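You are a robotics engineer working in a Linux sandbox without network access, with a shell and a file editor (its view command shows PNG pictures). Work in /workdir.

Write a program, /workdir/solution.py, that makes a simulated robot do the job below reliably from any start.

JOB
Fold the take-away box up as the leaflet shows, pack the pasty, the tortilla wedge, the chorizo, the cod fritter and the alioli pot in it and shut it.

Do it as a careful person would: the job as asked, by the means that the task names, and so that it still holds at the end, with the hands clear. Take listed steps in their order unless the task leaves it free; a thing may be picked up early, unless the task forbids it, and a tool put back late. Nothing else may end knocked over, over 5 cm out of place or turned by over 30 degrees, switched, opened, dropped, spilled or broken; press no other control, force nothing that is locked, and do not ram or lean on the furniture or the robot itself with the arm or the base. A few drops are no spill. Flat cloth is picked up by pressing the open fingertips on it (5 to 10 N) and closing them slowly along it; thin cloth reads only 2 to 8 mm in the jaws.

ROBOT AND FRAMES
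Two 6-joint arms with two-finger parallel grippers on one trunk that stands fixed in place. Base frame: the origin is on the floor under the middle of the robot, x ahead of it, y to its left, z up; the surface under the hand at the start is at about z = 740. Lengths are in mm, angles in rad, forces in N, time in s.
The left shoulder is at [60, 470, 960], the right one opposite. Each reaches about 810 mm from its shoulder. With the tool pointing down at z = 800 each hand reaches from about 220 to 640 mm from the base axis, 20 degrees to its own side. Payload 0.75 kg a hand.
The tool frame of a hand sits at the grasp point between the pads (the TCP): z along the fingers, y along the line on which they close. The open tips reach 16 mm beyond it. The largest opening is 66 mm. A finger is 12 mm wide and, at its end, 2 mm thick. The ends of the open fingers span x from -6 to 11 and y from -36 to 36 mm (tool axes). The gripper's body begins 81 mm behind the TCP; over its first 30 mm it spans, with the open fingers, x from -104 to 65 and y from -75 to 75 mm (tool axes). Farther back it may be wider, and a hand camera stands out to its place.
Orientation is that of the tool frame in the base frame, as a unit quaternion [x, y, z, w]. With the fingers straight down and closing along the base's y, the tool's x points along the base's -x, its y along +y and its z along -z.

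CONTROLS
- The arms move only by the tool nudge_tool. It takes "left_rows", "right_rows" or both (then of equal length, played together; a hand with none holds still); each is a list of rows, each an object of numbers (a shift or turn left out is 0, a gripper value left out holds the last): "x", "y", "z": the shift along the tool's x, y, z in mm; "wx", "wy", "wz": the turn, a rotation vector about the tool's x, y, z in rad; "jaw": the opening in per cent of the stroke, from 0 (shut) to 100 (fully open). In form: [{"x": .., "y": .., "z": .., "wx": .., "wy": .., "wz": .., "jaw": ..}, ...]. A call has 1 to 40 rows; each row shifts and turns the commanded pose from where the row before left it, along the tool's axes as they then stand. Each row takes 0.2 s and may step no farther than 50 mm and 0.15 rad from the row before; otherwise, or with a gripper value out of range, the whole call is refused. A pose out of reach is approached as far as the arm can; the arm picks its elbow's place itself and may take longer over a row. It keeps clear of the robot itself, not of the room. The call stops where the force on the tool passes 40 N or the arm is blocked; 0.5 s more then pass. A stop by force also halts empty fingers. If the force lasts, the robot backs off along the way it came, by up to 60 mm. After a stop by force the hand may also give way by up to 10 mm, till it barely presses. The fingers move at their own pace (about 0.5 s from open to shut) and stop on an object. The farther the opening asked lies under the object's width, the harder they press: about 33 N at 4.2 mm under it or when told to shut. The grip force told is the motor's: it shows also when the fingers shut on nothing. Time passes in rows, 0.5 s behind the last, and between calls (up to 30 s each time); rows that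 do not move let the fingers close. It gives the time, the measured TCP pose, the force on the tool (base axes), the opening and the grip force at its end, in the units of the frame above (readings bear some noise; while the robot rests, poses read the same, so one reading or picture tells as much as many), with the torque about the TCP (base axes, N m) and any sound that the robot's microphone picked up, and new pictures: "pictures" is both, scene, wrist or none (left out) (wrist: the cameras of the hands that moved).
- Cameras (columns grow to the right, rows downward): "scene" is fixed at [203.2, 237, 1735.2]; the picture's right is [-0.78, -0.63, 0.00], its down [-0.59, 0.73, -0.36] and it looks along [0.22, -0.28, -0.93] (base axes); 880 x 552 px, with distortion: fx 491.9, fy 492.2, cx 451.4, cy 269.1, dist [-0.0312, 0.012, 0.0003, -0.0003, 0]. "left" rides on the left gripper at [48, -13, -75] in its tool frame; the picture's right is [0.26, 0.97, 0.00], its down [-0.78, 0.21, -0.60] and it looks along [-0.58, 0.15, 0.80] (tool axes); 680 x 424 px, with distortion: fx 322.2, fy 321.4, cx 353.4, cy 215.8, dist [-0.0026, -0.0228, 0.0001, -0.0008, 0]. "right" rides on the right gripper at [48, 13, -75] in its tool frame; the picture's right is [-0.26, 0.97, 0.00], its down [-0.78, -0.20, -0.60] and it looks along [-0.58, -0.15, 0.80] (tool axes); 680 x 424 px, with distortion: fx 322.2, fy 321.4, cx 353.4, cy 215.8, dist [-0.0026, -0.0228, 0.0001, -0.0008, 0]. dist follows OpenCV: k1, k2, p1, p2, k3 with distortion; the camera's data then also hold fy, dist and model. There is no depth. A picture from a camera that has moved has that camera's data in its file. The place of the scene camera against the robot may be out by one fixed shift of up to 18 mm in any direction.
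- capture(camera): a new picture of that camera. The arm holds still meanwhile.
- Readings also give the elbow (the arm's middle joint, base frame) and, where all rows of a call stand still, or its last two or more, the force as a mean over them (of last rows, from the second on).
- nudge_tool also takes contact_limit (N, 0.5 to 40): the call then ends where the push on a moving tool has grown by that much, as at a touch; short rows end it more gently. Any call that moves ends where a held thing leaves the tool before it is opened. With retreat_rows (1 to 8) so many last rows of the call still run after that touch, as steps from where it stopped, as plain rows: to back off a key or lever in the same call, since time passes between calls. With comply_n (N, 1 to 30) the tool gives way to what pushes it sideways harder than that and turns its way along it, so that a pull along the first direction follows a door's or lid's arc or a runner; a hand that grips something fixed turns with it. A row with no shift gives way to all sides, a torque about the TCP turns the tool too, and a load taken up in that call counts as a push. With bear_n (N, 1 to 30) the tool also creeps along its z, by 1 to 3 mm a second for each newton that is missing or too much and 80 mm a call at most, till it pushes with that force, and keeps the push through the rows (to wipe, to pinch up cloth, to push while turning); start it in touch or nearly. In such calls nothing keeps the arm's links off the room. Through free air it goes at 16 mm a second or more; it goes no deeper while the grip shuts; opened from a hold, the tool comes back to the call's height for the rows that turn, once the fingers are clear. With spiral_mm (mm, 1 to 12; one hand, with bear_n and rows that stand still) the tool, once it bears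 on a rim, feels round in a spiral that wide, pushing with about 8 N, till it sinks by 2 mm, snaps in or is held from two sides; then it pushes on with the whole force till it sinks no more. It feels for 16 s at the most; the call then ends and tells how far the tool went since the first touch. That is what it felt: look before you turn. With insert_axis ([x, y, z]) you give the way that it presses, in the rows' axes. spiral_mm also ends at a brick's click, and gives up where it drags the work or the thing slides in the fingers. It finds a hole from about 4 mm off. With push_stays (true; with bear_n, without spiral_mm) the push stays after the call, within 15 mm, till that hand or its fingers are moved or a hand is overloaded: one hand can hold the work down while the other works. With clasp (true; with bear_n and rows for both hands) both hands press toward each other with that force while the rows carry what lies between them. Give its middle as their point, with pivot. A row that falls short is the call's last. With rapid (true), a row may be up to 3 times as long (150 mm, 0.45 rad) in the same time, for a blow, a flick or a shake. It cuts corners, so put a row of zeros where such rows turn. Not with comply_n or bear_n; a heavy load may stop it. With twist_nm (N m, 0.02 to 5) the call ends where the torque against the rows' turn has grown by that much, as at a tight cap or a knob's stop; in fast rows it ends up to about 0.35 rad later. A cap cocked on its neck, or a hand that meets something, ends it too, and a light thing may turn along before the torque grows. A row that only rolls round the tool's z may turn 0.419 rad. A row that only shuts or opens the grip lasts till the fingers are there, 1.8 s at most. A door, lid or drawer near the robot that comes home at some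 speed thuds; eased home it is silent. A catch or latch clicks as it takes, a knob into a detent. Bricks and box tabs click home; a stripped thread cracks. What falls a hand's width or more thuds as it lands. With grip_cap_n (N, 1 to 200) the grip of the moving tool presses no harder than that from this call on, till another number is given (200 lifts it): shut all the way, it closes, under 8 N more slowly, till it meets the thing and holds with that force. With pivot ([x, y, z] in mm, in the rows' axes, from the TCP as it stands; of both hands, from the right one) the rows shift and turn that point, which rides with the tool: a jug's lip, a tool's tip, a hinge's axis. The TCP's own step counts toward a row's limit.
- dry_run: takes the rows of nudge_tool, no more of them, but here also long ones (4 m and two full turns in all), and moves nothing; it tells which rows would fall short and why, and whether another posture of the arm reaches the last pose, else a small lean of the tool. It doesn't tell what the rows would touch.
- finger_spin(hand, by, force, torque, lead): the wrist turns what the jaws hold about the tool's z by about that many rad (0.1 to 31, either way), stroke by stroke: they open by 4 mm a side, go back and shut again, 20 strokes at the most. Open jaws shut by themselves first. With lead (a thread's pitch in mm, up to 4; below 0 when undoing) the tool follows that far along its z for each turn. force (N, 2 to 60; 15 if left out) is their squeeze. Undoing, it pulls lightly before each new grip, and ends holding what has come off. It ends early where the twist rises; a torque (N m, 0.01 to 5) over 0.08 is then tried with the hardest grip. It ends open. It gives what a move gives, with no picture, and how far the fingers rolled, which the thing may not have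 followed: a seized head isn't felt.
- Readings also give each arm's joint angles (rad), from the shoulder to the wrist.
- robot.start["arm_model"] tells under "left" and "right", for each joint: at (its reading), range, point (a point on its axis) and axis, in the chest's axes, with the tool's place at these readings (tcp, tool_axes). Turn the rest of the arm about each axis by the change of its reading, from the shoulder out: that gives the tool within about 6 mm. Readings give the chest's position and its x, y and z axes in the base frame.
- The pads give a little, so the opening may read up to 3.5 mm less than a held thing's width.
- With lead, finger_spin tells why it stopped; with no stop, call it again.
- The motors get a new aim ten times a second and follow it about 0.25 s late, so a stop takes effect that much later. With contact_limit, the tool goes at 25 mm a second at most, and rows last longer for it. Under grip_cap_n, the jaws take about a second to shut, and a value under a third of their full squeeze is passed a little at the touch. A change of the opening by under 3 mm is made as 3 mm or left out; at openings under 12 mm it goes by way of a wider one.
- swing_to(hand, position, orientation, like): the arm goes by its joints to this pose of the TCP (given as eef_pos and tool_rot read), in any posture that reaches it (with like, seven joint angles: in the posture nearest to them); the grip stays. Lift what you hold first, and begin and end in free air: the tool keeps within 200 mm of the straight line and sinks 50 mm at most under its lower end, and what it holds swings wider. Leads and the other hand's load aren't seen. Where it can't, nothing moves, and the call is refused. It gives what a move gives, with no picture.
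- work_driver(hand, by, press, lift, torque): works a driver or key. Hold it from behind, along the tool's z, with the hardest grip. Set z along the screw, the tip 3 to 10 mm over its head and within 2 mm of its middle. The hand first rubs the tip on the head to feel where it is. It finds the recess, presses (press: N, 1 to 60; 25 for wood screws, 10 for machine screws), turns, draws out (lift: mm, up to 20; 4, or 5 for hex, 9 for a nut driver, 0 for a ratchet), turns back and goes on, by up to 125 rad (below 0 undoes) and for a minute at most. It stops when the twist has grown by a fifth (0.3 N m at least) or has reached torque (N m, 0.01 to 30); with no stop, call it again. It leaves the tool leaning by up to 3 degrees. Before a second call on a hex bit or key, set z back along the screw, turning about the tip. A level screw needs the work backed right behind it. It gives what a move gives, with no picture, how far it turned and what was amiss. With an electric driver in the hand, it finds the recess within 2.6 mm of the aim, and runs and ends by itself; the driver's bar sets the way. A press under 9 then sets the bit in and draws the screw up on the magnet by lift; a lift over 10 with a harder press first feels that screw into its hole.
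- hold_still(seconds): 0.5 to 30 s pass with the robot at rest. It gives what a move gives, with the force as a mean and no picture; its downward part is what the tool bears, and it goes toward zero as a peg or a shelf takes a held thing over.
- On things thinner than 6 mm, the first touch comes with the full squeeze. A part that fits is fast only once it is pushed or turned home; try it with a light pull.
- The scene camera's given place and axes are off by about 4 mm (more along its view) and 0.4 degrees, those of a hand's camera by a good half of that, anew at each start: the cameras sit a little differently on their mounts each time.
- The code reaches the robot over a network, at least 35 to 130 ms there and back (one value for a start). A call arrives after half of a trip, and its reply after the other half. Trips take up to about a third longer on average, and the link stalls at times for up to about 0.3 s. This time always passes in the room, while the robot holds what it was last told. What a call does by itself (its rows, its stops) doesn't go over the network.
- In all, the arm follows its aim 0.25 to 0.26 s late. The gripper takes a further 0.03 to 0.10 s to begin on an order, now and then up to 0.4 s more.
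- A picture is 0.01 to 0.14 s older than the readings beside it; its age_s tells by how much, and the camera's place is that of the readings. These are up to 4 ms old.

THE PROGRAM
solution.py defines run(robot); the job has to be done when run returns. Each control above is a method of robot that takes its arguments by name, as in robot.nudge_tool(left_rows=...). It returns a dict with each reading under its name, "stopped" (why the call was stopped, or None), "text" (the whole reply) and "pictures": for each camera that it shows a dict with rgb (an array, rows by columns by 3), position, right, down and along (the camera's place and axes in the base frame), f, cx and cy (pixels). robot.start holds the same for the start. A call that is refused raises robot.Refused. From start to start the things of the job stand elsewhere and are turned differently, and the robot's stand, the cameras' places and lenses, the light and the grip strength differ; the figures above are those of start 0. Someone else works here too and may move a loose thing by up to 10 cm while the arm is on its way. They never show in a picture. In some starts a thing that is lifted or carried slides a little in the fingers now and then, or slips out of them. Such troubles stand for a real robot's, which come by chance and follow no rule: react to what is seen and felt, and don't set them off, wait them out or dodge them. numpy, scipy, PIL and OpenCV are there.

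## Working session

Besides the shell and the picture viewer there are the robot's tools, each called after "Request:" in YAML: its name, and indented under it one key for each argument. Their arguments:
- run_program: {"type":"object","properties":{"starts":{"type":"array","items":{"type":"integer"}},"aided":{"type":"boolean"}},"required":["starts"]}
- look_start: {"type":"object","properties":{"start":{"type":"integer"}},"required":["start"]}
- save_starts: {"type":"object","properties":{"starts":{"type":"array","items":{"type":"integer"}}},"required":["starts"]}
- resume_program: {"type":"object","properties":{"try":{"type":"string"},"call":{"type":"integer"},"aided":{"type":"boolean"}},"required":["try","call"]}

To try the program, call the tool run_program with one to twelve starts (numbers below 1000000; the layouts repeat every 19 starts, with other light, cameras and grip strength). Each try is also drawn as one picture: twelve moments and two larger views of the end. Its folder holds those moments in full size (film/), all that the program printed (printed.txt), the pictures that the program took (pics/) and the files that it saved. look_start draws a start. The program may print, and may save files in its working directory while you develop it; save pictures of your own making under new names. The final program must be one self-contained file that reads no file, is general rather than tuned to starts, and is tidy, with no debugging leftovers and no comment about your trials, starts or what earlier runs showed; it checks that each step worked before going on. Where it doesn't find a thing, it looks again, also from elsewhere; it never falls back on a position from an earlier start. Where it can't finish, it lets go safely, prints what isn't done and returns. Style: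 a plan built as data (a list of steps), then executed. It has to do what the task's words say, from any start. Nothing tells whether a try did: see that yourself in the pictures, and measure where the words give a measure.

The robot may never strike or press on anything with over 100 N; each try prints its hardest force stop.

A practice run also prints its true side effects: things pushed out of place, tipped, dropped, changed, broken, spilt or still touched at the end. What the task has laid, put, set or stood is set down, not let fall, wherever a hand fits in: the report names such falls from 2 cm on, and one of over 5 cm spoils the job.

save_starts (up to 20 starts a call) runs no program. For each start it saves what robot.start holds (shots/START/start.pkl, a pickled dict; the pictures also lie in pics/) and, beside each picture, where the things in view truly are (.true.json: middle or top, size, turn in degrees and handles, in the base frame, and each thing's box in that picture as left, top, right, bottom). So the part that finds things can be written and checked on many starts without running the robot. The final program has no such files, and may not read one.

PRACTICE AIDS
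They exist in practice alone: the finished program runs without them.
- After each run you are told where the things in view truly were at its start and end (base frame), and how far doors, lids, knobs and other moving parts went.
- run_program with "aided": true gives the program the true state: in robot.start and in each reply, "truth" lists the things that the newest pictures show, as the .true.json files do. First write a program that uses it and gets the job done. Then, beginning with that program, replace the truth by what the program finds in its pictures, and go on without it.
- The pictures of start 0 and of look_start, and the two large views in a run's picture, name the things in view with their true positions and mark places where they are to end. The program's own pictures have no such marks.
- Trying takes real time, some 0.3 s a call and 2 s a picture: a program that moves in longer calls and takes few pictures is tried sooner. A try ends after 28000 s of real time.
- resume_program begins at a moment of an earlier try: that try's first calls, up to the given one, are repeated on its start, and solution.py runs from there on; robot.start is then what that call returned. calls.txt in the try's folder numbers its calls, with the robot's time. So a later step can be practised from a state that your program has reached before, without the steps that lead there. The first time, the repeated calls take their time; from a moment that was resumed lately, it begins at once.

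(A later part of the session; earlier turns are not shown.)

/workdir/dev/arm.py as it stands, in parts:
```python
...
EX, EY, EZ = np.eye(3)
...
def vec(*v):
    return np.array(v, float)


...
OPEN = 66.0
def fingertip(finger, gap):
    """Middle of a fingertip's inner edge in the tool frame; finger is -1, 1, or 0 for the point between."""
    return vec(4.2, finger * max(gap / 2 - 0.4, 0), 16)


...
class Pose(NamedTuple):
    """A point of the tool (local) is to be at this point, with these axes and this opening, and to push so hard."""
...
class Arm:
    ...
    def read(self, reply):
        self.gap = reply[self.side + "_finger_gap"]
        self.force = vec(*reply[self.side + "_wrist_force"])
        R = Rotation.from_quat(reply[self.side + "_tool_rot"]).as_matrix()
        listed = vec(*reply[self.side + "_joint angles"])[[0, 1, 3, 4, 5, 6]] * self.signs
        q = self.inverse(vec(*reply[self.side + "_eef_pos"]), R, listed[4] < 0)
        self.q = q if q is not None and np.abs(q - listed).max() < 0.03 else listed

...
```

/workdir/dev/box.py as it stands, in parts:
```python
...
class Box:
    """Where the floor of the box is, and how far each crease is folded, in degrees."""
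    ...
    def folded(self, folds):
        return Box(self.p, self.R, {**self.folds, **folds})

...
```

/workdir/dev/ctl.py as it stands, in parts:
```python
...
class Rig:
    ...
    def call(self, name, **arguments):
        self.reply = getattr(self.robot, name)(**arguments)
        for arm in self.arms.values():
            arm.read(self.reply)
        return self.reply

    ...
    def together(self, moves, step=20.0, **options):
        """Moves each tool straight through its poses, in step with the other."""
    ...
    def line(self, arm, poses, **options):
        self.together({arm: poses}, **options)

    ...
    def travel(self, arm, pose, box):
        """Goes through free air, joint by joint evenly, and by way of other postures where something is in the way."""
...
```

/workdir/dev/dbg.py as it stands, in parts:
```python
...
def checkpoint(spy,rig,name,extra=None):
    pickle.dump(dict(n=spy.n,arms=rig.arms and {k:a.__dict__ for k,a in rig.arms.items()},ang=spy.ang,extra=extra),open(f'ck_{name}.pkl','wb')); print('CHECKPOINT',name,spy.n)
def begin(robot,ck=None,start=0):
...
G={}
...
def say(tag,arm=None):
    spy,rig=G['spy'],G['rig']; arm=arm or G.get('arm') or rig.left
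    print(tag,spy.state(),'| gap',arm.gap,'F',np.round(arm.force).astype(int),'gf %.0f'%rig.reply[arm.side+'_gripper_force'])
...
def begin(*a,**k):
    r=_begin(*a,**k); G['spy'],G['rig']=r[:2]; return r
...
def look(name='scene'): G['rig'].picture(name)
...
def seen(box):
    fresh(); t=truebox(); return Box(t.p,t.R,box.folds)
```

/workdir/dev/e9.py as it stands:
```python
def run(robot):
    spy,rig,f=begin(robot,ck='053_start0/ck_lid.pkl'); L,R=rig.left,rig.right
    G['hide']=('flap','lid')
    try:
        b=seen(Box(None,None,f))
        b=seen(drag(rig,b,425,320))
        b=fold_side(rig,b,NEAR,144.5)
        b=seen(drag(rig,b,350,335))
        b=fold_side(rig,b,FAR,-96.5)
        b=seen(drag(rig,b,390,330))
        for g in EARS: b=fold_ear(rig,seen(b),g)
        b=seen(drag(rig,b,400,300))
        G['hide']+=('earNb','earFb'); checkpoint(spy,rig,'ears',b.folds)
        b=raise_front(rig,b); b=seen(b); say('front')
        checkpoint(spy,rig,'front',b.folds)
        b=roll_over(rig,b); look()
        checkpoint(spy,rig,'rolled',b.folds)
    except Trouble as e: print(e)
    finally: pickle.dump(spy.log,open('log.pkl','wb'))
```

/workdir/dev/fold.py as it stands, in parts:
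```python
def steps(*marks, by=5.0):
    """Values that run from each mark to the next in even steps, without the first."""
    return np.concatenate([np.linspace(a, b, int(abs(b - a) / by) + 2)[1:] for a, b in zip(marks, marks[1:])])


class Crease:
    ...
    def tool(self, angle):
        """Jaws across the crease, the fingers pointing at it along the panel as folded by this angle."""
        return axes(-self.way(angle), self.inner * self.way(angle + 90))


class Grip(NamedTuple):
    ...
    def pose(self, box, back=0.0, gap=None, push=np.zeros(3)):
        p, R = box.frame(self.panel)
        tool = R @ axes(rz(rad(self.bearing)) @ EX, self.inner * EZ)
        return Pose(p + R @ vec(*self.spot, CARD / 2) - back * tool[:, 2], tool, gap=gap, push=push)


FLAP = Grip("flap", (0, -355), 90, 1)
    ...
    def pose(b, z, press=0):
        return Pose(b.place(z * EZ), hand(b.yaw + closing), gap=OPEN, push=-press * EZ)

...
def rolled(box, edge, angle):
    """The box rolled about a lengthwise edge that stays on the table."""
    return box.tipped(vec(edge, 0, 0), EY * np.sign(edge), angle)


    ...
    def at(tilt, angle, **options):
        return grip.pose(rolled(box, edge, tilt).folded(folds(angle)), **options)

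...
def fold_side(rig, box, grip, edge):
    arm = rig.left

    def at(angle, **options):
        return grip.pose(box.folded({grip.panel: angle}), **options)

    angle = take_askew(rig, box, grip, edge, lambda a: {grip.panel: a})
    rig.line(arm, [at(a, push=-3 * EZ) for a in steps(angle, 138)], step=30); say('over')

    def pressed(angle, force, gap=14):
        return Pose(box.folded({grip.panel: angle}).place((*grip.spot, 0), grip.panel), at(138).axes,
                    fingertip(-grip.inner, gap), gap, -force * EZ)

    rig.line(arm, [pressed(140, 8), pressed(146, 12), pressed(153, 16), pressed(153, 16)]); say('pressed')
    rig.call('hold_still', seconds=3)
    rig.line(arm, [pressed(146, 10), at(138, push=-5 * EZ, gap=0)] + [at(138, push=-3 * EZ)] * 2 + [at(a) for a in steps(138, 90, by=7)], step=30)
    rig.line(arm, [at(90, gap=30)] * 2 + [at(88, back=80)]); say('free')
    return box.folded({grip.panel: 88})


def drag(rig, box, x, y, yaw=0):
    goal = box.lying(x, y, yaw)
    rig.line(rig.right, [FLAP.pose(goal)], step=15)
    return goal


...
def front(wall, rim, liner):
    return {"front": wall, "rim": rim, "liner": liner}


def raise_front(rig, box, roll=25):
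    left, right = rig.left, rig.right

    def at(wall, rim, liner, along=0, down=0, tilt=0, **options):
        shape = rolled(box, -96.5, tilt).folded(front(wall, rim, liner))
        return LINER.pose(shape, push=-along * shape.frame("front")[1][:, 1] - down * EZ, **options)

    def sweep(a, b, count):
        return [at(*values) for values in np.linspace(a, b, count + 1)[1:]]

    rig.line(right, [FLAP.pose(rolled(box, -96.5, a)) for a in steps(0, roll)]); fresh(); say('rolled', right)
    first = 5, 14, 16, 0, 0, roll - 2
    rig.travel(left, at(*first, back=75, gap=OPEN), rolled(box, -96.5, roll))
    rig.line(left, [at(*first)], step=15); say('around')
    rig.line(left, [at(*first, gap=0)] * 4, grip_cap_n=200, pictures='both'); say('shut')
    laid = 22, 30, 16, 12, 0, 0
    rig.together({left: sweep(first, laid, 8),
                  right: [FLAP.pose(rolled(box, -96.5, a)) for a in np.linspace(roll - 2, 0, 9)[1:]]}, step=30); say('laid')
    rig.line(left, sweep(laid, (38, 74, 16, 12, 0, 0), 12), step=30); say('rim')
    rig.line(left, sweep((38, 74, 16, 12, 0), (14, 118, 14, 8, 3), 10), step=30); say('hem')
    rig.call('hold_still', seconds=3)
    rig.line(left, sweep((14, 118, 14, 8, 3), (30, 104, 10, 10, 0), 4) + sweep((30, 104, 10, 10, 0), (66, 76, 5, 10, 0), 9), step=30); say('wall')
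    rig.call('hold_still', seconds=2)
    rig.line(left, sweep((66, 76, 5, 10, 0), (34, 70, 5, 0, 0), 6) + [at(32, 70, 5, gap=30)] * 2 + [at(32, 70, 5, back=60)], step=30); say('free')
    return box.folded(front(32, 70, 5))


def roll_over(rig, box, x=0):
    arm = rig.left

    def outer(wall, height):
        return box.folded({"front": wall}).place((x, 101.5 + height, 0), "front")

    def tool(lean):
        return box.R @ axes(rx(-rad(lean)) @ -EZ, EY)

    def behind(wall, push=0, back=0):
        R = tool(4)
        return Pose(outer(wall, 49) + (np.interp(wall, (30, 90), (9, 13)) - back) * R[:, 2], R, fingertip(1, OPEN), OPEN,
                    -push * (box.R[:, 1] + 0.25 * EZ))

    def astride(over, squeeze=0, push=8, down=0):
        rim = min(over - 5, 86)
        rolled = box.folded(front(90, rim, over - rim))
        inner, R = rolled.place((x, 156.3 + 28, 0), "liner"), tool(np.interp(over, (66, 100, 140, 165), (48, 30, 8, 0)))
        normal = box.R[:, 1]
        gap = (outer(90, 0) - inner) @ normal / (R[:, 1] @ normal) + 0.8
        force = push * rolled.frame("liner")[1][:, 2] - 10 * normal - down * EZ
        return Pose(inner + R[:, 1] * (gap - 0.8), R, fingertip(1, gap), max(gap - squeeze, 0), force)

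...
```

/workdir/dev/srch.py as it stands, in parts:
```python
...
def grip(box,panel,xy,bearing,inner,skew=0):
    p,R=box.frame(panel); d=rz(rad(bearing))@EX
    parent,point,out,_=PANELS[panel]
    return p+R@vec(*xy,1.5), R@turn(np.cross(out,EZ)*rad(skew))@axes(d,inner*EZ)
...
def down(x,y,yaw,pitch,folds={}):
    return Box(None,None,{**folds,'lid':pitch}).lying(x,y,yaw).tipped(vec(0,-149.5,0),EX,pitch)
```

```bash
cd /workdir/dev
python3 - <<'E'
s=open('fold.py').read()
i=s.index("    rig.line(arm, [at(a, push=-3 * EZ) for a in steps(angle, 138)]"); j=s.index('def drag')
s=s[:i]+'''    rig.line(arm, [at(a, push=-3 * EZ) for a in steps(angle, 141)], step=30); say('over')
    rig.call('hold_still', seconds=3)
    rig.line(arm, [at(a) for a in steps(141, 84, by=7)], step=30)
    rig.line(arm, [at(84, gap=30)] * 2 + [at(82, back=80)]); say('free')
    return box.folded({grip.panel: 81})


'''+s[j:]
i=s.index('    def astride')
s=s[:i]+'''    def astride(depth, lean, gap, down=0, inward=9):
        return Pose(outer(90, 48 - depth), tool(lean), fingertip(1, gap), gap, -inward * box.R[:, 1] - down * EZ)

    def sweep(a, b, count):
        return [astride(*values) for values in np.linspace(a, b, count + 1)[1:]]

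    start = box.folds["front"]
    ready = behind(start)._replace(point=behind(start).point + 8 * box.R[:, 1])
    rig.travel(arm, ready._replace(point=ready.point + 70 * EZ), box)
    rig.line(arm, [ready] + [behind(w, 9 * min((w - start) / 30, 1)) for w in steps(start, 88)], step=12); say('A')
    rig.line(arm, [astride(9, 55, OPEN, 1)], pictures='both'); say('A2')
    rig.line(arm, sweep((9, 55, OPEN, 1), (9, 55, 36, 1), 5)); say('A3')
    rig.line(arm, sweep((9, 55, 36, 1), (9, 16, 36, 8), 8), pictures='both'); say('B')
    rig.line(arm, sweep((9, 16, 36, 8), (15, 10, 32, 12), 5)); say('C')
    rig.line(arm, sweep((15, 10, 32, 12), (21, 4, 22, 9), 4)); say('D')
    rig.line(arm, sweep((21, 4, 22, 9), (26, 0, 13, 6), 3) + [astride(26, 0, 9, 6, 6)._replace(gap=0)] * 4, pictures='both'); say('E')
    end = astride(26, 0, 9, 0, 0)
    end = end._replace(gap=30, point=end.point - 4.5 * box.R[:, 1], local=fingertip(0, 0))
    rig.line(arm, [end] * 3); say('open')
    rig.line(arm, [end._replace(point=end.point + 80 * EZ)]); say('out')
    return box.folded(front(90, 90, 90))
'''
s=s.replace("np.interp(wall, (30, 90), (9, 13))","np.interp(wall, (30, 90), (9, 10))")
open('fold.py','w').write(s)
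open('e9.py','w').write('''def run(robot):
    spy,rig,f=begin(robot,ck='054_start0/ck_front.pkl'); L,R=rig.left,rig.right
    G['hide']=('flap','lid','earNb','earFb')
    try:
        b=seen(Box(None,None,f))
        b=roll_over(rig,b); look()
        checkpoint(spy,rig,'rolled',b.folds)
    except Trouble as e: print(e)
    finally: pickle.dump(spy.log,open('log.pkl','wb'))
''')
E
../build.sh arm.py ctl.py box.py fold.py dbg.py e9.py
```

```text
(no output)
```

Request:
resume_program:
  try: "054_start0"
  call: 90
  aided: true

```text
start 0: the program ran to its end; ended at 268 s after 7 calls; force stops 1, the hardest at 43 N; side effects: tapas box inner is still touched; tapas box flap is still touched; picture: runs/055_start0/film.png
truly, at the start (base frame, mm): take-away box middle [458.0, 229.0, 741.0], turned 180.0 degrees; pasty middle [328.0, -305.0, 754.0], turned -86.0 degrees; take-away box inside top [458.0, 227.0, 743.0], turned 180.0 degrees; tortilla wedge middle [390.0, -305.0, 757.0], turned -90.0 degrees; chorizo middle [452.0, -305.0, 756.0], turned -96.0 degrees; cod fritter middle [510.0, -305.0, 758.0], turned -82.0 degrees; alioli pot middle [572.0, -305.0, 759.0], turned -90.0 degrees; black order tray middle [450.0, -305.0, 746.0], turned -90.0 degrees; take-away box right back ear middle [338.0, 104.0, 741.0], turned to 0.0 degrees (shut 90.0, open 0.0); take-away box right lid wing middle [347.0, -20.0, 741.0], turned to 0.0 degrees (shut 90.0, open 0.0); take-away box lid flap middle [458.0, -133.0, 741.0], turned to 0.0 degrees (shut 90.0, open 0.0); take-away box back wall middle [458.0, 103.0, 741.0], turned to -0.0 degrees (shut 90.0, open 0.0); take-away box lid middle [458.0, -17.0, 741.0], turned to 0.0 degrees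 (shut 90.0, open 0.0); take-away box right side middle [338.0, 229.0, 741.0], turned to 0.0 degrees (shut 90.0, open 0.0); take-away box left lid wing middle [569.0, -21.0, 741.0], turned to 0.0 degrees (shut 90.0, open 0.0); take-away box left back ear middle [578.0, 104.0, 741.0], turned to 0.0 degrees (shut 90.0, open 0.0)
truly, at the end (base frame, mm): take-away box middle [399.0, 300.0, 742.0], turned -179.0 degrees; pasty middle [328.0, -305.0, 754.0], turned -86.0 degrees; take-away box inside top [399.0, 298.0, 743.0], turned -179.0 degrees; tortilla wedge middle [390.0, -305.0, 757.0], turned -90.0 degrees; chorizo middle [452.0, -305.0, 756.0], turned -96.0 degrees; cod fritter middle [510.0, -305.0, 758.0], turned -82.0 degrees; alioli pot middle [572.0, -305.0, 759.0], turned -90.0 degrees; take-away box lid flap middle [407.0, -39.0, 839.0], turned to 7.5 degrees (shut 90.0, open 0.0); take-away box wall top middle [397.0, 397.0, 791.0], turned to 70.8 degrees (shut 90.0, open 0.0); take-away box inner wall middle [398.0, 371.0, 791.0], turned to 19.2 degrees (shut 90.0, open 0.0); take-away box front wall middle [397.0, 401.0, 766.0], turned to 90.6 degrees (shut 90.0, open 0.0); take-away box left front ear middle [467.0, 391.0, 767.0], turned to 106.2 degrees (shut 90.0, open 0.0); take-away box lid middle [404.0, 64.0, 785.0], turned to 26.6 degrees (shut 90.0, open 0.0); take-away box left side middle [497.0, 302.0, 766.0], turned to 86.0 degrees (shut 90.0, open 0.0); take-away box right side middle [301.0, 297.0, 766.0], turned to 86.0 degrees (shut 90.0, open 0.0); take-away box left lid wing middle [515.0, 63.0, 786.0], turned to 0.0 degrees (shut 90.0, open 0.0)
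truly, parts that move: take-away box right back ear turns from 90 (shut) to 0 (open) degrees: 0 at the start, -14.4 to 152.3 on the way, 87.1 at the end; take-away box right lid wing turns from 90 (shut) to 0 (open) degrees: 0 at the start, 0 to 0 on the way, 0 at the end; take-away box lid flap turns from 90 (shut) to 0 (open) degrees: 0 at the start, 0 to 8.1 on the way, 7.5 at the end; take-away box back wall turns from 90 (shut) to 0 (open) degrees: -0 at the start, -0 to 2.4 on the way, 1.6 at the end; take-away box lid turns from 90 (shut) to 0 (open) degrees: 0 at the start, 0 to 29.1 on the way, 26.6 at the end; take-away box right side turns from 90 (shut) to 0 (open) degrees: 0 at the start, 0 to 141.4 on the way, 86 at the end; take-away box left lid wing turns from 90 (shut) to 0 (open) degrees: 0 at the start, 0 to 0 on the way, 0 at the end; take-away box left back ear turns from 90 (shut) to 0 (open) degrees: 0 at the start, -1.2 to 147.2 on the way, 84.3 at the end
A #93 box [399, 302, 743] y-179 t1 sideN=81 sideF=79 front=86 top=62 earFf=99 earNf=96 inner=4 | gap 66.1 F [-5  6  0] gf 0
A2 #94 box [398, 301, 745] y-179 t2 sideN=81 sideF=79 front=90 top=59 earFf=104 earNf=101 inner=4 | gap 66.1 F [-6  2  3] gf 0
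A3 #95 box [398, 300, 745] y-179 t2 sideN=82 sideF=80 front=92 top=58 earFf=105 earNf=102 inner=4 | gap 35.8 F [-6  2  4] gf 1
B #96 box [399, 300, 741] y-179 t0 sideN=84 sideF=83 front=92 top=62 earFf=107 earNf=104 inner=20 | gap 35.3 F [-8  8 14] gf 0
stopped in row 5 (left hand): the force on the tool passed its limit at 43 N (the readings are from after the stop); the commanded pose is now the measured one
```

```bash
cd /workdir/dev; python3 - <<'E'
s=open('fold.py').read()
i=s.index("    laid = 22,"); j=s.index('def roll_over')
s=s[:i]+'''    laid = 22, 30, 16, 14, 0, 0
    rig.together({left: sweep(first, laid, 8),
                  right: [FLAP.pose(rolled(box, -96.5, a)) for a in np.linspace(roll - 2, 0, 9)[1:]]}, step=30); say('laid')
    keys = [(22, 30, 16, 14, 0), (25, 36, 16, 14, 0), (0, 32, 14, 0, 18), (0, 32, 68, 0, 20), (2, 34, 66, 16, 2), (3, 80, 64, 16, 0),
            (25, 62, 52, 10, 0), (66, 44, 36, 10, 0), (34, 42, 34, 0, 0)]
    for a, b in zip(keys, keys[1:]):
        rig.line(left, sweep(a, b, int(np.abs(np.subtract(b, a)).max() / 5) + 1), step=30); say(str(b))
    rig.line(left, [at(32, 42, 34, gap=30)] * 2 + [at(32, 42, 34, back=60)], step=30); say('free')
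    return box.folded(front(32, 42, 34))


'''+s[j:]
s=s.replace("outer(wall, 49) + (np","outer(wall, 50) + (np").replace("outer(90, 48 - depth)","outer(89, 48 - depth)").replace("steps(start, 88)","steps(start, 87)").replace("inward=9","inward=7")
s=s.replace("astride(9, 55, OPEN, 1)","astride(8, 55, OPEN, 2)").replace("sweep((9, 55, OPEN, 1), (9, 55, 36, 1), 5)","sweep((8, 55, OPEN, 2), (8, 55, 39, 2), 5)").replace("sweep((9, 55, 36, 1), (9, 16, 36, 8), 8)","sweep((8, 55, 39, 2), (9, 16, 39, 6), 8)").replace("sweep((9, 16, 36, 8), (15, 10, 32, 12), 5)","sweep((9, 16, 39, 6), (16, 10, 35, 10), 5)").replace("sweep((15, 10, 32, 12), (21, 4, 22, 9), 4)","sweep((16, 10, 35, 10), (23, 4, 24, 8), 4)").replace("sweep((21, 4, 22, 9), (26, 0, 13, 6), 3)","sweep((23, 4, 24, 8), (28, 0, 13, 6), 3)").replace("astride(26,","astride(28,")
open('fold.py','w').write(s)
open('e9.py','w').write('''def run(robot):
    spy,rig,f=begin(robot,ck='054_start0/ck_ears.pkl'); L,R=rig.left,rig.right
    G['hide']=('flap','lid','earNb','earFb')
    try:
        b=seen(Box(None,None,f))
        b=raise_front(rig,b); b=seen(b)
        checkpoint(spy,rig,'front',b.folds)
        b=roll_over(rig,b); look()
        checkpoint(spy,rig,'rolled',b.folds)
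    except Trouble as e: print(e)
    finally: pickle.dump(spy.log,open('log.pkl','wb'))
''')
E
../build.sh arm.py ctl.py box.py fold.py dbg.py e9.py
```

```text
(no output)
```

Request:
resume_program:
  try: "054_start0"
  call: 77
  aided: true

```text
start 0: the program ran to its end; ended at 270 s after 25 calls; force stops 1, the hardest at 40 N; side effects: tapas box front is still touched; tapas box inner is still touched; tapas box flap is still touched; picture: runs/056_start0/film.png
truly, at the start (base frame, mm): take-away box middle [458.0, 229.0, 741.0], turned 180.0 degrees; pasty middle [328.0, -305.0, 754.0], turned -86.0 degrees; take-away box inside top [458.0, 227.0, 743.0], turned 180.0 degrees; tortilla wedge middle [390.0, -305.0, 757.0], turned -90.0 degrees; chorizo middle [452.0, -305.0, 756.0], turned -96.0 degrees; cod fritter middle [510.0, -305.0, 758.0], turned -82.0 degrees; alioli pot middle [572.0, -305.0, 759.0], turned -90.0 degrees; black order tray middle [450.0, -305.0, 746.0], turned -90.0 degrees; take-away box right back ear middle [338.0, 104.0, 741.0], turned to 0.0 degrees (shut 90.0, open 0.0); take-away box right lid wing middle [347.0, -20.0, 741.0], turned to 0.0 degrees (shut 90.0, open 0.0); take-away box lid flap middle [458.0, -133.0, 741.0], turned to 0.0 degrees (shut 90.0, open 0.0); take-away box back wall middle [458.0, 103.0, 741.0], turned to -0.0 degrees (shut 90.0, open 0.0); take-away box lid middle [458.0, -17.0, 741.0], turned to 0.0 degrees (shut 90.0, open 0.0); take-away box right side middle [338.0, 229.0, 741.0], turned to 0.0 degrees (shut 90.0, open 0.0); take-away box left lid wing middle [569.0, -21.0, 741.0], turned to 0.0 degrees (shut 90.0, open 0.0); take-away box left back ear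 middle [578.0, 104.0, 741.0], turned to 0.0 degrees (shut 90.0, open 0.0)
truly, at the end (base frame, mm): take-away box middle [402.0, 301.0, 741.0], turned -179.0 degrees; pasty middle [328.0, -305.0, 754.0], turned -86.0 degrees; take-away box inside top [402.0, 299.0, 743.0], turned -179.0 degrees; tortilla wedge middle [390.0, -305.0, 757.0], turned -90.0 degrees; chorizo middle [452.0, -305.0, 756.0], turned -96.0 degrees; cod fritter middle [510.0, -305.0, 758.0], turned -82.0 degrees; alioli pot middle [572.0, -305.0, 759.0], turned -90.0 degrees; take-away box lid flap middle [408.0, -38.0, 839.0], turned to 7.8 degrees (shut 90.0, open 0.0); take-away box wall top middle [400.0, 402.0, 793.0], turned to 25.0 degrees (shut 90.0, open 0.0); take-away box inner wall middle [400.0, 384.0, 779.0], turned to 109.9 degrees (shut 90.0, open 0.0); take-away box front wall middle [400.0, 403.0, 766.0], turned to 89.1 degrees (shut 90.0, open 0.0); take-away box left front ear middle [470.0, 401.0, 769.0], turned to 89.5 degrees (shut 90.0, open 0.0); take-away box right front ear middle [330.0, 398.0, 769.0], turned to 89.5 degrees (shut 90.0, open 0.0); take-away box lid middle [406.0, 65.0, 785.0], turned to 26.5 degrees (shut 90.0, open 0.0); take-away box left side middle [501.0, 303.0, 766.0], turned to 83.8 degrees (shut 90.0, open 0.0); take-away box right side middle [303.0, 299.0, 766.0], turned to 83.8 degrees (shut 90.0, open 0.0)
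truly, parts that move: take-away box right back ear turns from 90 (shut) to 0 (open) degrees: 0 at the start, -14.4 to 152.3 on the way, 87.1 at the end; take-away box right lid wing turns from 90 (shut) to 0 (open) degrees: 0 at the start, 0 to 0 on the way, 0 at the end; take-away box lid flap turns from 90 (shut) to 0 (open) degrees: 0 at the start, 0 to 8.1 on the way, 7.8 at the end; take-away box back wall turns from 90 (shut) to 0 (open) degrees: -0 at the start, -0 to 2.4 on the way, 0.2 at the end; take-away box lid turns from 90 (shut) to 0 (open) degrees: 0 at the start, 0 to 29.1 on the way, 26.5 at the end; take-away box right side turns from 90 (shut) to 0 (open) degrees: 0 at the start, 0 to 141.4 on the way, 83.8 at the end; take-away box left lid wing turns from 90 (shut) to 0 (open) degrees: 0 at the start, 0 to 0 on the way, 0 at the end; take-away box left back ear turns from 90 (shut) to 0 (open) degrees: 0 at the start, -1.2 to 147.2 on the way, 84.3 at the end
rolled #80 box [389, 304, 781] y180 t24 sideN=82 sideF=80 | gap 1.7 F [ 5  4 -5] gf 33
around #82 box [389, 303, 781] y180 t24 earFf=84 earNf=86 | gap 65.8 F [1 2 3] gf 0
shut #83 box [389, 303, 779] y180 t23 front=4 top=13 earFf=84 earNf=86 inner=15 | gap 2.0 F [1 2 5] gf 34
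laid #84 box [401, 298, 742] y-179 t0 front=23 top=27 earFf=84 earNf=86 inner=17 | gap 2.0 F [-7  4  5] gf 33
(25, 36, 16, 14, 0) #85 box [402, 298, 741] y-179 t0 front=26 top=33 earFf=84 earNf=86 inner=17 | gap 1.7 F [8 7 0] gf 33
(0, 32, 14, 0, 18) #86 box [400, 300, 742] y-179 t0 top=24 earFf=84 earNf=86 inner=17 | gap 2.2 F [-5 -4 14] gf 34
(0, 32, 68, 0, 20) #87 box [400, 300, 742] y-179 t0 top=17 earFf=84 earNf=86 inner=82 | gap 1.7 F [-5  1 18] gf 33
(2, 34, 66, 16, 2) #88 box [401, 299, 742] y-179 t0 front=3 top=23 earFf=84 earNf=86 inner=76 | gap 2.0 F [-2  9  0] gf 33
(3, 80, 64, 16, 0) #89 box [403, 297, 741] y-179 t0 sideN=82 sideF=80 front=8 top=31 earFf=84 earNf=86 inner=108 | gap 1.7 F [-5 12  8] gf 33
(25, 62, 52, 10, 0) #90 box [403, 297, 742] y-179 t0 sideN=82 sideF=80 front=24 top=27 earFf=84 earNf=86 inner=88 | gap 1.7 F [9 1 0] gf 33
(66, 44, 36, 10, 0) #91 box [402, 297, 741] y-178 t0 sideN=82 sideF=80 front=59 top=22 earFf=84 earNf=86 inner=66 | gap 2.0 F [-5 10  7] gf 33
(34, 42, 34, 0, 0) #92 box [401, 300, 742] y-179 t0 front=35 top=16 earFf=84 earNf=86 inner=60 | gap 1.7 F [ 8 -2 -5] gf 33
free #93 box [399, 302, 742] y-179 t0 front=27 top=14 earFf=84 earNf=86 inner=54 | gap 29.7 F [ 0  0 -6] gf 0
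CHECKPOINT front 94
A #96 box [400, 301, 742] y-179 t0 sideN=81 sideF=79 front=88 top=14 earFf=89 earNf=89 inner=54 | gap 66.1 F [-4  6 -2] gf 1
A2 #97 box [401, 301, 750] y-179 t4 sideN=81 sideF=79 front=83 top=14 earFf=88 earNf=88 inner=54 | gap 66.1 F [-7  2  4] gf 1
A3 #98 box [401, 301, 743] y-179 t1 sideN=81 sideF=79 front=90 top=14 earFf=92 earNf=91 inner=55 | gap 38.9 F [-5  0  4] gf 1
B #99 box [401, 301, 741] y-179 t0 sideN=81 sideF=80 front=91 top=19 earFf=93 earNf=94 inner=80 | gap 38.9 F [-3  3  1] gf 0
C #100 box [401, 301, 741] y-179 t0 sideN=81 sideF=81 front=91 top=17 earFf=92 earNf=92 inner=96 | gap 36.1 F [-12   6  24] gf 5
D #101 box [401, 301, 741] y-179 t0 sideN=83 sideF=83 front=89 top=20 earFf=89 earNf=90 inner=106 | gap 31.4 F [-16   7  35] gf 29
stopped in row 3 (left hand): the force on the tool passed its limit at 40 N (the readings are from after the stop); the commanded pose is now the measured one
```

```bash
cd /workdir/dev; cat lg.py; python3 lg.py 056_start0 19 25; python3 lg.py 055_start0 2 7
```

```text
exec(open('/workdir/dev/arm.py').read())
import pickle,sys
np.set_printoptions(precision=1,suppress=True,linewidth=200)
run=sys.argv[1]; side=sys.argv[4] if len(sys.argv)>4 else 'left'; s=int(run.split('start')[1])
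L=pickle.load(open(f'/workdir/runs/{run}/log.pkl','rb')); st=pickle.load(open(f'/workdir/shots/{s%19}/start.pkl','rb'))
a=Arm(side,st); E=pickle.load(open('/workdir/dev/errs.pkl','rb'))
if s in E: a.errors=E[s][side]
for i in range(int(sys.argv[2]),int(sys.argv[3])+1):
    n,k,r=L[i-1]
    if side+'_eef_pos' not in r: continue
    a.read(r); g=a.gap; b=[t for t in r.get('truth',[]) if t['name']=='take-away box']
    print(i,a.point(fingertip(1,g)),a.point(fingertip(-1,g)),'F',a.force,'g',g,r[side+'_gripper_force'], len(k.get(side+'_rows',[])),b and b[0]['centre'][:2],'STOP' if r['stopped'] else '')
19 [397.5 405.5 781.2] [398.8 340.4 786.1] F [-4.   5.5 -2. ] g 66.1 0.6 18 [400.0, 301.0] 
20 [395.1 404.5 777.8] [396.1 366.8 831.1] F [-6.7  1.8  3.5] g 66.1 0.9 9 [401.0, 301.0] 
21 [395.5 403.  777.7] [396.1 381.2 808.9] F [-5.3  0.5  4.1] g 38.9 1.1 5 [401.0, 301.0] 
22 [398.1 403.4 781.4] [398.8 366.9 792.3] F [-3.4  3.   1.3] g 38.9 0.4 8 [401.0, 301.0] 
23 [398.5 403.2 777.1] [399.1 368.5 783.6] F [-11.9   5.9  24. ] g 36.1 4.9 5 [401.0, 301.0] 
24 [399.  403.7 775. ] [399.5 373.2 777.6] F [-16.5   6.6  35.3] g 31.4 28.7 4 [401.0, 301.0] 
25 [399.7 403.6 773.5] [400.1 377.  774.9] F [1.1 0.7 2.2] g 27.4 23.1 7 [402.0, 301.0] STOP
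2 [395.7 453.1 825.8] [396.8 388.3 830.3] F [2.2 0.1 4.1] g 65.8 0.1 12 [398.0, 303.0] 
3 [396.2 406.2 780.5] [397.8 341.1 785.4] F [-5.2  5.7  0.5] g 66.1 0.4 18 [399.0, 302.0] 
4 [395.3 402.5 778.9] [396.  365.2 832.5] F [-6.2  2.5  3. ] g 66.1 0.5 9 [398.0, 301.0] 
5 [394.9 401.  778. ] [395.3 381.  806.7] F [-5.7  1.8  4.2] g 35.8 0.7 5 [398.0, 300.0] 
6 [398.  405.1 786.5] [398.9 372.1 796.5] F [-7.8  7.8 13.5] g 35.3 0.2 8 [399.0, 300.0] 
7 [398.7 402.5 786.3] [399.2 371.7 793.7] F [-2.6  0.4  2.3] g 32.5 0.2 5 [399.0, 300.0] STOP
```

```bash
cd /workdir/dev
python3 - <<'E'
s=open('fold.py').read()
s=s.replace("first = 5, 14, 16, 0, 0, roll - 2","first = 11, 13, 11, 0, 0, roll - 2")
i=s.index("    laid = 22,"); j=s.index('def roll_over')
s=s[:i]+'''    laid = 24, 32, 13, 14, 0, 0
    rig.line(left, sweep(first, (15, 14, 12, 10, 0, roll - 2), 2))
    rig.together({left: sweep((15, 14, 12, 10, 0, roll - 2), laid, 8),
                  right: [FLAP.pose(rolled(box, -96.5, a)) for a in np.linspace(roll - 2, 0, 9)[1:]]}, step=30); say('laid')
    box = box.folded({"lid": 52})
    rig.line(right, [FLAP.pose(box.folded({"lid": a})) for a in steps(27, 52)], step=30)
    keys = [laid[:5], (38, 74, 14, 12, 0), (14, 118, 14, 8, 3), (30, 104, 10, 10, 0), (66, 76, 5, 10, 0), (34, 70, 5, 0, 0)]
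    for a, b in zip(keys, keys[1:]):
        rig.line(left, sweep(a, b, int(np.abs(np.subtract(b, a)).max() / 5) + 1), step=30); say(str(b))
        if b[1] > 110:
            rig.call('hold_still', seconds=3)
    rig.line(left, [at(32, 70, 5, gap=30)] * 2 + [at(32, 70, 5, back=60)], step=30); say('free')
    return box.folded(front(30, 70, 4))


'''+s[j:]
i=s.index('    def astride')
s=s[:i]+'''    def astride(wall, depth, lean, gap, down, inward):
        return Pose(outer(wall, 48 - depth), tool(lean), fingertip(1, gap), gap, -inward * box.R[:, 1] - down * EZ)

    start = box.folds["front"]
    ready = behind(start)._replace(point=behind(start).point + 8 * box.R[:, 1])
    rig.travel(arm, ready._replace(point=ready.point + 70 * EZ), box)
    rig.line(arm, [ready] + [behind(w, 7 * min((w - start) / 30, 1)) for w in steps(start, 80)], step=12); say('A')
    keys = [(80, 8, 4, OPEN, 2, 7), (80, 8, 52, OPEN, 2, 7), (80, 8, 52, 42, 2, 6), (77, 8, 10, 42, 7, 2), (90, 8, 10, 42, 7, 12),
            (90, 8, 36, 42, 2, 12), (90, 9, 12, 38, 6, 10), (90, 20, 8, 34, 10, 8), (90, 28, 4, 24, 8, 8), (90, 32, 0, 13, 6, 8)]
    for a, b in zip(keys, keys[1:]):
        count = int(np.abs(np.subtract(b, a) / vec(3, 3, 6, 5, 4, 4)).max()) + 1
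        rig.line(arm, [astride(*values) for values in np.linspace(a, b, count + 1)[1:]]); say(str(b))
    rig.line(arm, [astride(90, 32, 0, 9, 6, 6)._replace(gap=0)] * 4, pictures='both'); say('E')
    end = astride(90, 32, 0, 9, 0, 0)
    end = end._replace(gap=30, point=end.point - 4.5 * box.R[:, 1], local=fingertip(0, 0))
    rig.line(arm, [end] * 3); say('open')
    rig.line(arm, [end._replace(point=end.point + 80 * EZ)]); say('out')
    return box.folded(front(90, 90, 90))
'''
s=s.replace("outer(wall, 50) + (np","outer(wall, 49) + (np")
open('fold.py','w').write(s)
E
../build.sh arm.py ctl.py box.py fold.py dbg.py e9.py
```

```text
(no output)
```

Request:
resume_program:
  try: "054_start0"
  call: 77
  aided: true

```text
start 0: the program ran to its end; ended at 277 s after 27 calls; force stops 0; side effects: tapas box front is still touched; tapas box inner is still touched; tapas box flap is still touched; picture: runs/057_start0/film.png
truly, at the start (base frame, mm): take-away box middle [458.0, 229.0, 741.0], turned 180.0 degrees; pasty middle [328.0, -305.0, 754.0], turned -86.0 degrees; take-away box inside top [458.0, 227.0, 743.0], turned 180.0 degrees; tortilla wedge middle [390.0, -305.0, 757.0], turned -90.0 degrees; chorizo middle [452.0, -305.0, 756.0], turned -96.0 degrees; cod fritter middle [510.0, -305.0, 758.0], turned -82.0 degrees; alioli pot middle [572.0, -305.0, 759.0], turned -90.0 degrees; black order tray middle [450.0, -305.0, 746.0], turned -90.0 degrees; take-away box right back ear middle [338.0, 104.0, 741.0], turned to 0.0 degrees (shut 90.0, open 0.0); take-away box right lid wing middle [347.0, -20.0, 741.0], turned to 0.0 degrees (shut 90.0, open 0.0); take-away box lid flap middle [458.0, -133.0, 741.0], turned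 to 0.0 degrees (shut 90.0, open 0.0); take-away box back wall middle [458.0, 103.0, 741.0], turned to -0.0 degrees (shut 90.0, open 0.0); take-away box lid middle [458.0, -17.0, 741.0], turned to 0.0 degrees (shut 90.0, open 0.0); take-away box right side middle [338.0, 229.0, 741.0], turned to 0.0 degrees (shut 90.0, open 0.0); take-away box left lid wing middle [569.0, -21.0, 741.0], turned to 0.0 degrees (shut 90.0, open 0.0); take-away box left back ear middle [578.0, 104.0, 741.0], turned to 0.0 degrees (shut 90.0, open 0.0)
truly, at the end (base frame, mm): take-away box middle [403.0, 302.0, 741.0], turned -179.0 degrees; pasty middle [328.0, -305.0, 754.0], turned -86.0 degrees; take-away box inside top [403.0, 300.0, 743.0], turned -179.0 degrees; tortilla wedge middle [390.0, -305.0, 757.0], turned -90.0 degrees; alioli pot middle [572.0, -305.0, 759.0], turned -90.0 degrees; take-away box lid flap middle [405.0, 25.0, 912.0], turned to 6.8 degrees (shut 90.0, open 0.0); take-away box inner wall middle [402.0, 386.0, 767.0], turned to 55.9 degrees (shut 90.0, open 0.0); take-away box front wall middle [402.0, 403.0, 766.0], turned to 90.3 degrees (shut 90.0, open 0.0); take-away box wall top middle [402.0, 399.0, 789.0], turned to 97.9 degrees (shut 90.0, open 0.0); take-away box left front ear middle [469.0, 400.0, 765.0], turned to 89.8 degrees (shut 90.0, open 0.0); take-away box right front ear middle [335.0, 399.0, 765.0], turned to 89.8 degrees (shut 90.0, open 0.0); take-away box lid middle [405.0, 93.0, 818.0], turned to 52.5 degrees (shut 90.0, open 0.0); take-away box left side middle [499.0, 302.0, 766.0], turned to 90.1 degrees (shut 90.0, open 0.0); take-away box right side middle [306.0, 301.0, 766.0], turned to 90.1 degrees (shut 90.0, open 0.0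); take-away box left lid wing middle [515.0, 92.0, 821.0], turned to 0.0 degrees (shut 90.0, open 0.0); take-away box right lid wing middle [294.0, 90.0, 821.0], turned to 0.0 degrees (shut 90.0, open 0.0)
truly, parts that move: take-away box right back ear turns from 90 (shut) to 0 (open) degrees: 0 at the start, 0 to 87.1 on the way, 87.1 at the end; take-away box right lid wing turns from 90 (shut) to 0 (open) degrees: 0 at the start, 0 to 0 on the way, 0 at the end; take-away box lid flap turns from 90 (shut) to 0 (open) degrees: 0 at the start, 0 to 8 on the way, 6.8 at the end; take-away box back wall turns from 90 (shut) to 0 (open) degrees: -0 at the start, -0 to 0.2 on the way, 0.2 at the end; take-away box lid turns from 90 (shut) to 0 (open) degrees: 0 at the start, 0 to 54 on the way, 52.5 at the end; take-away box right side turns from 90 (shut) to 0 (open) degrees: 0 at the start, 0 to 90.8 on the way, 90.1 at the end; take-away box left lid wing turns from 90 (shut) to 0 (open) degrees: 0 at the start, 0 to 0 on the way, 0 at the end; take-away box left back ear turns from 90 (shut) to 0 (open) degrees: 0 at the start, 0 to 84.3 on the way, 84.3 at the end
rolled #80 box [390, 303, 781] y180 t24 sideN=82 sideF=80 | gap 1.7 F [ 5  4 -5] gf 33
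around #82 box [391, 301, 781] y179 t24 earFf=84 earNf=86 | gap 65.8 F [1 3 3] gf 0
shut #83 box [391, 302, 780] y179 t23 front=9 top=12 earFf=84 earNf=86 inner=12 | gap 2.0 F [1 3 3] gf 33
laid #85 box [404, 296, 742] y-179 t0 front=22 top=30 earFf=84 earNf=86 inner=15 | gap 1.7 F [-8  4  5] gf 33
(38, 74, 14, 12, 0) #87 box [403, 295, 741] y-179 t0 sideN=82 sideF=80 front=31 top=83 earFf=84 earNf=86 inner=11 | gap 1.7 F [-6  7  4] gf 33
(14, 118, 14, 8, 3) #88 box [403, 295, 741] y-179 t0 sideN=82 sideF=80 front=11 top=124 earFf=87 earNf=87 inner=10 | gap 1.7 F [-5  6  6] gf 33
(30, 104, 10, 10, 0) #90 box [403, 295, 742] y-179 t0 sideN=81 sideF=79 front=26 top=113 earFf=90 earNf=88 inner=5 | gap 1.7 F [ 6  0 -6] gf 33
(66, 76, 5, 10, 0) #91 box [403, 295, 742] y-179 t0 sideN=81 sideF=79 front=50 top=94 earFf=84 earNf=86 inner=3 | gap 1.7 F [-6 10  4] gf 33
(34, 70, 5, 0, 0) #92 box [404, 301, 743] y-180 t1 front=29 top=78 earFf=84 earNf=86 | gap 1.7 F [ 7 -2 -4] gf 33
free #93 box [402, 305, 742] y-180 t0 front=22 top=71 earFf=84 earNf=86 | gap 29.7 F [-1  1 -5] gf 0
CHECKPOINT front 94
A #96 box [402, 302, 741] y-180 t0 sideN=81 sideF=79 front=75 top=70 earFf=87 earNf=86 | gap 66.1 F [-2  4 -4] gf 1
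(80, 8, 52, 66.0, 2, 7) #97 box [402, 302, 742] y-180 t0 sideN=81 sideF=79 front=74 top=68 earFf=86 earNf=86 | gap 66.1 F [-7  1  3] gf 1
(80, 8, 52, 42, 2, 6) #98 box [402, 302, 741] y-180 t0 sideN=81 sideF=79 front=77 top=67 earFf=87 earNf=87 | gap 42.3 F [-6  1  4] gf 1
(77, 8, 10, 42, 7, 2) #99 box [402, 302, 741] y-180 t0 sideN=91 sideF=91 front=82 top=96 earFf=102 earNf=100 inner=7 | gap 42.3 F [-3  2  4] gf 0
(90, 8, 10, 42, 7, 12) #100 box [402, 302, 742] y-180 t0 sideN=90 sideF=90 front=91 top=89 earFf=103 earNf=101 inner=4 | gap 42.8 F [2 6 1] gf 2
(90, 8, 36, 42, 2, 12) #101 box [402, 302, 742] y-180 t0 sideN=90 sideF=89 front=91 top=72 earFf=93 earNf=93 | gap 42.8 F [-6  3  3] gf 2
(90, 9, 12, 38, 6, 10) #102 box [402, 302, 742] y-179 t0 sideN=90 sideF=90 front=90 top=92 earFf=91 earNf=91 inner=6 | gap 37.8 F [-2  4 -3] gf 2
(90, 20, 8, 34, 10, 8) #103 box [402, 302, 741] y-180 t0 sideN=90 sideF=90 front=90 top=99 earFf=90 earNf=90 inner=26 | gap 33.6 F [-3  4 10] gf 4
stopped in row 3 (left hand): the held thing left the tool; the commanded pose is now the measured one
```

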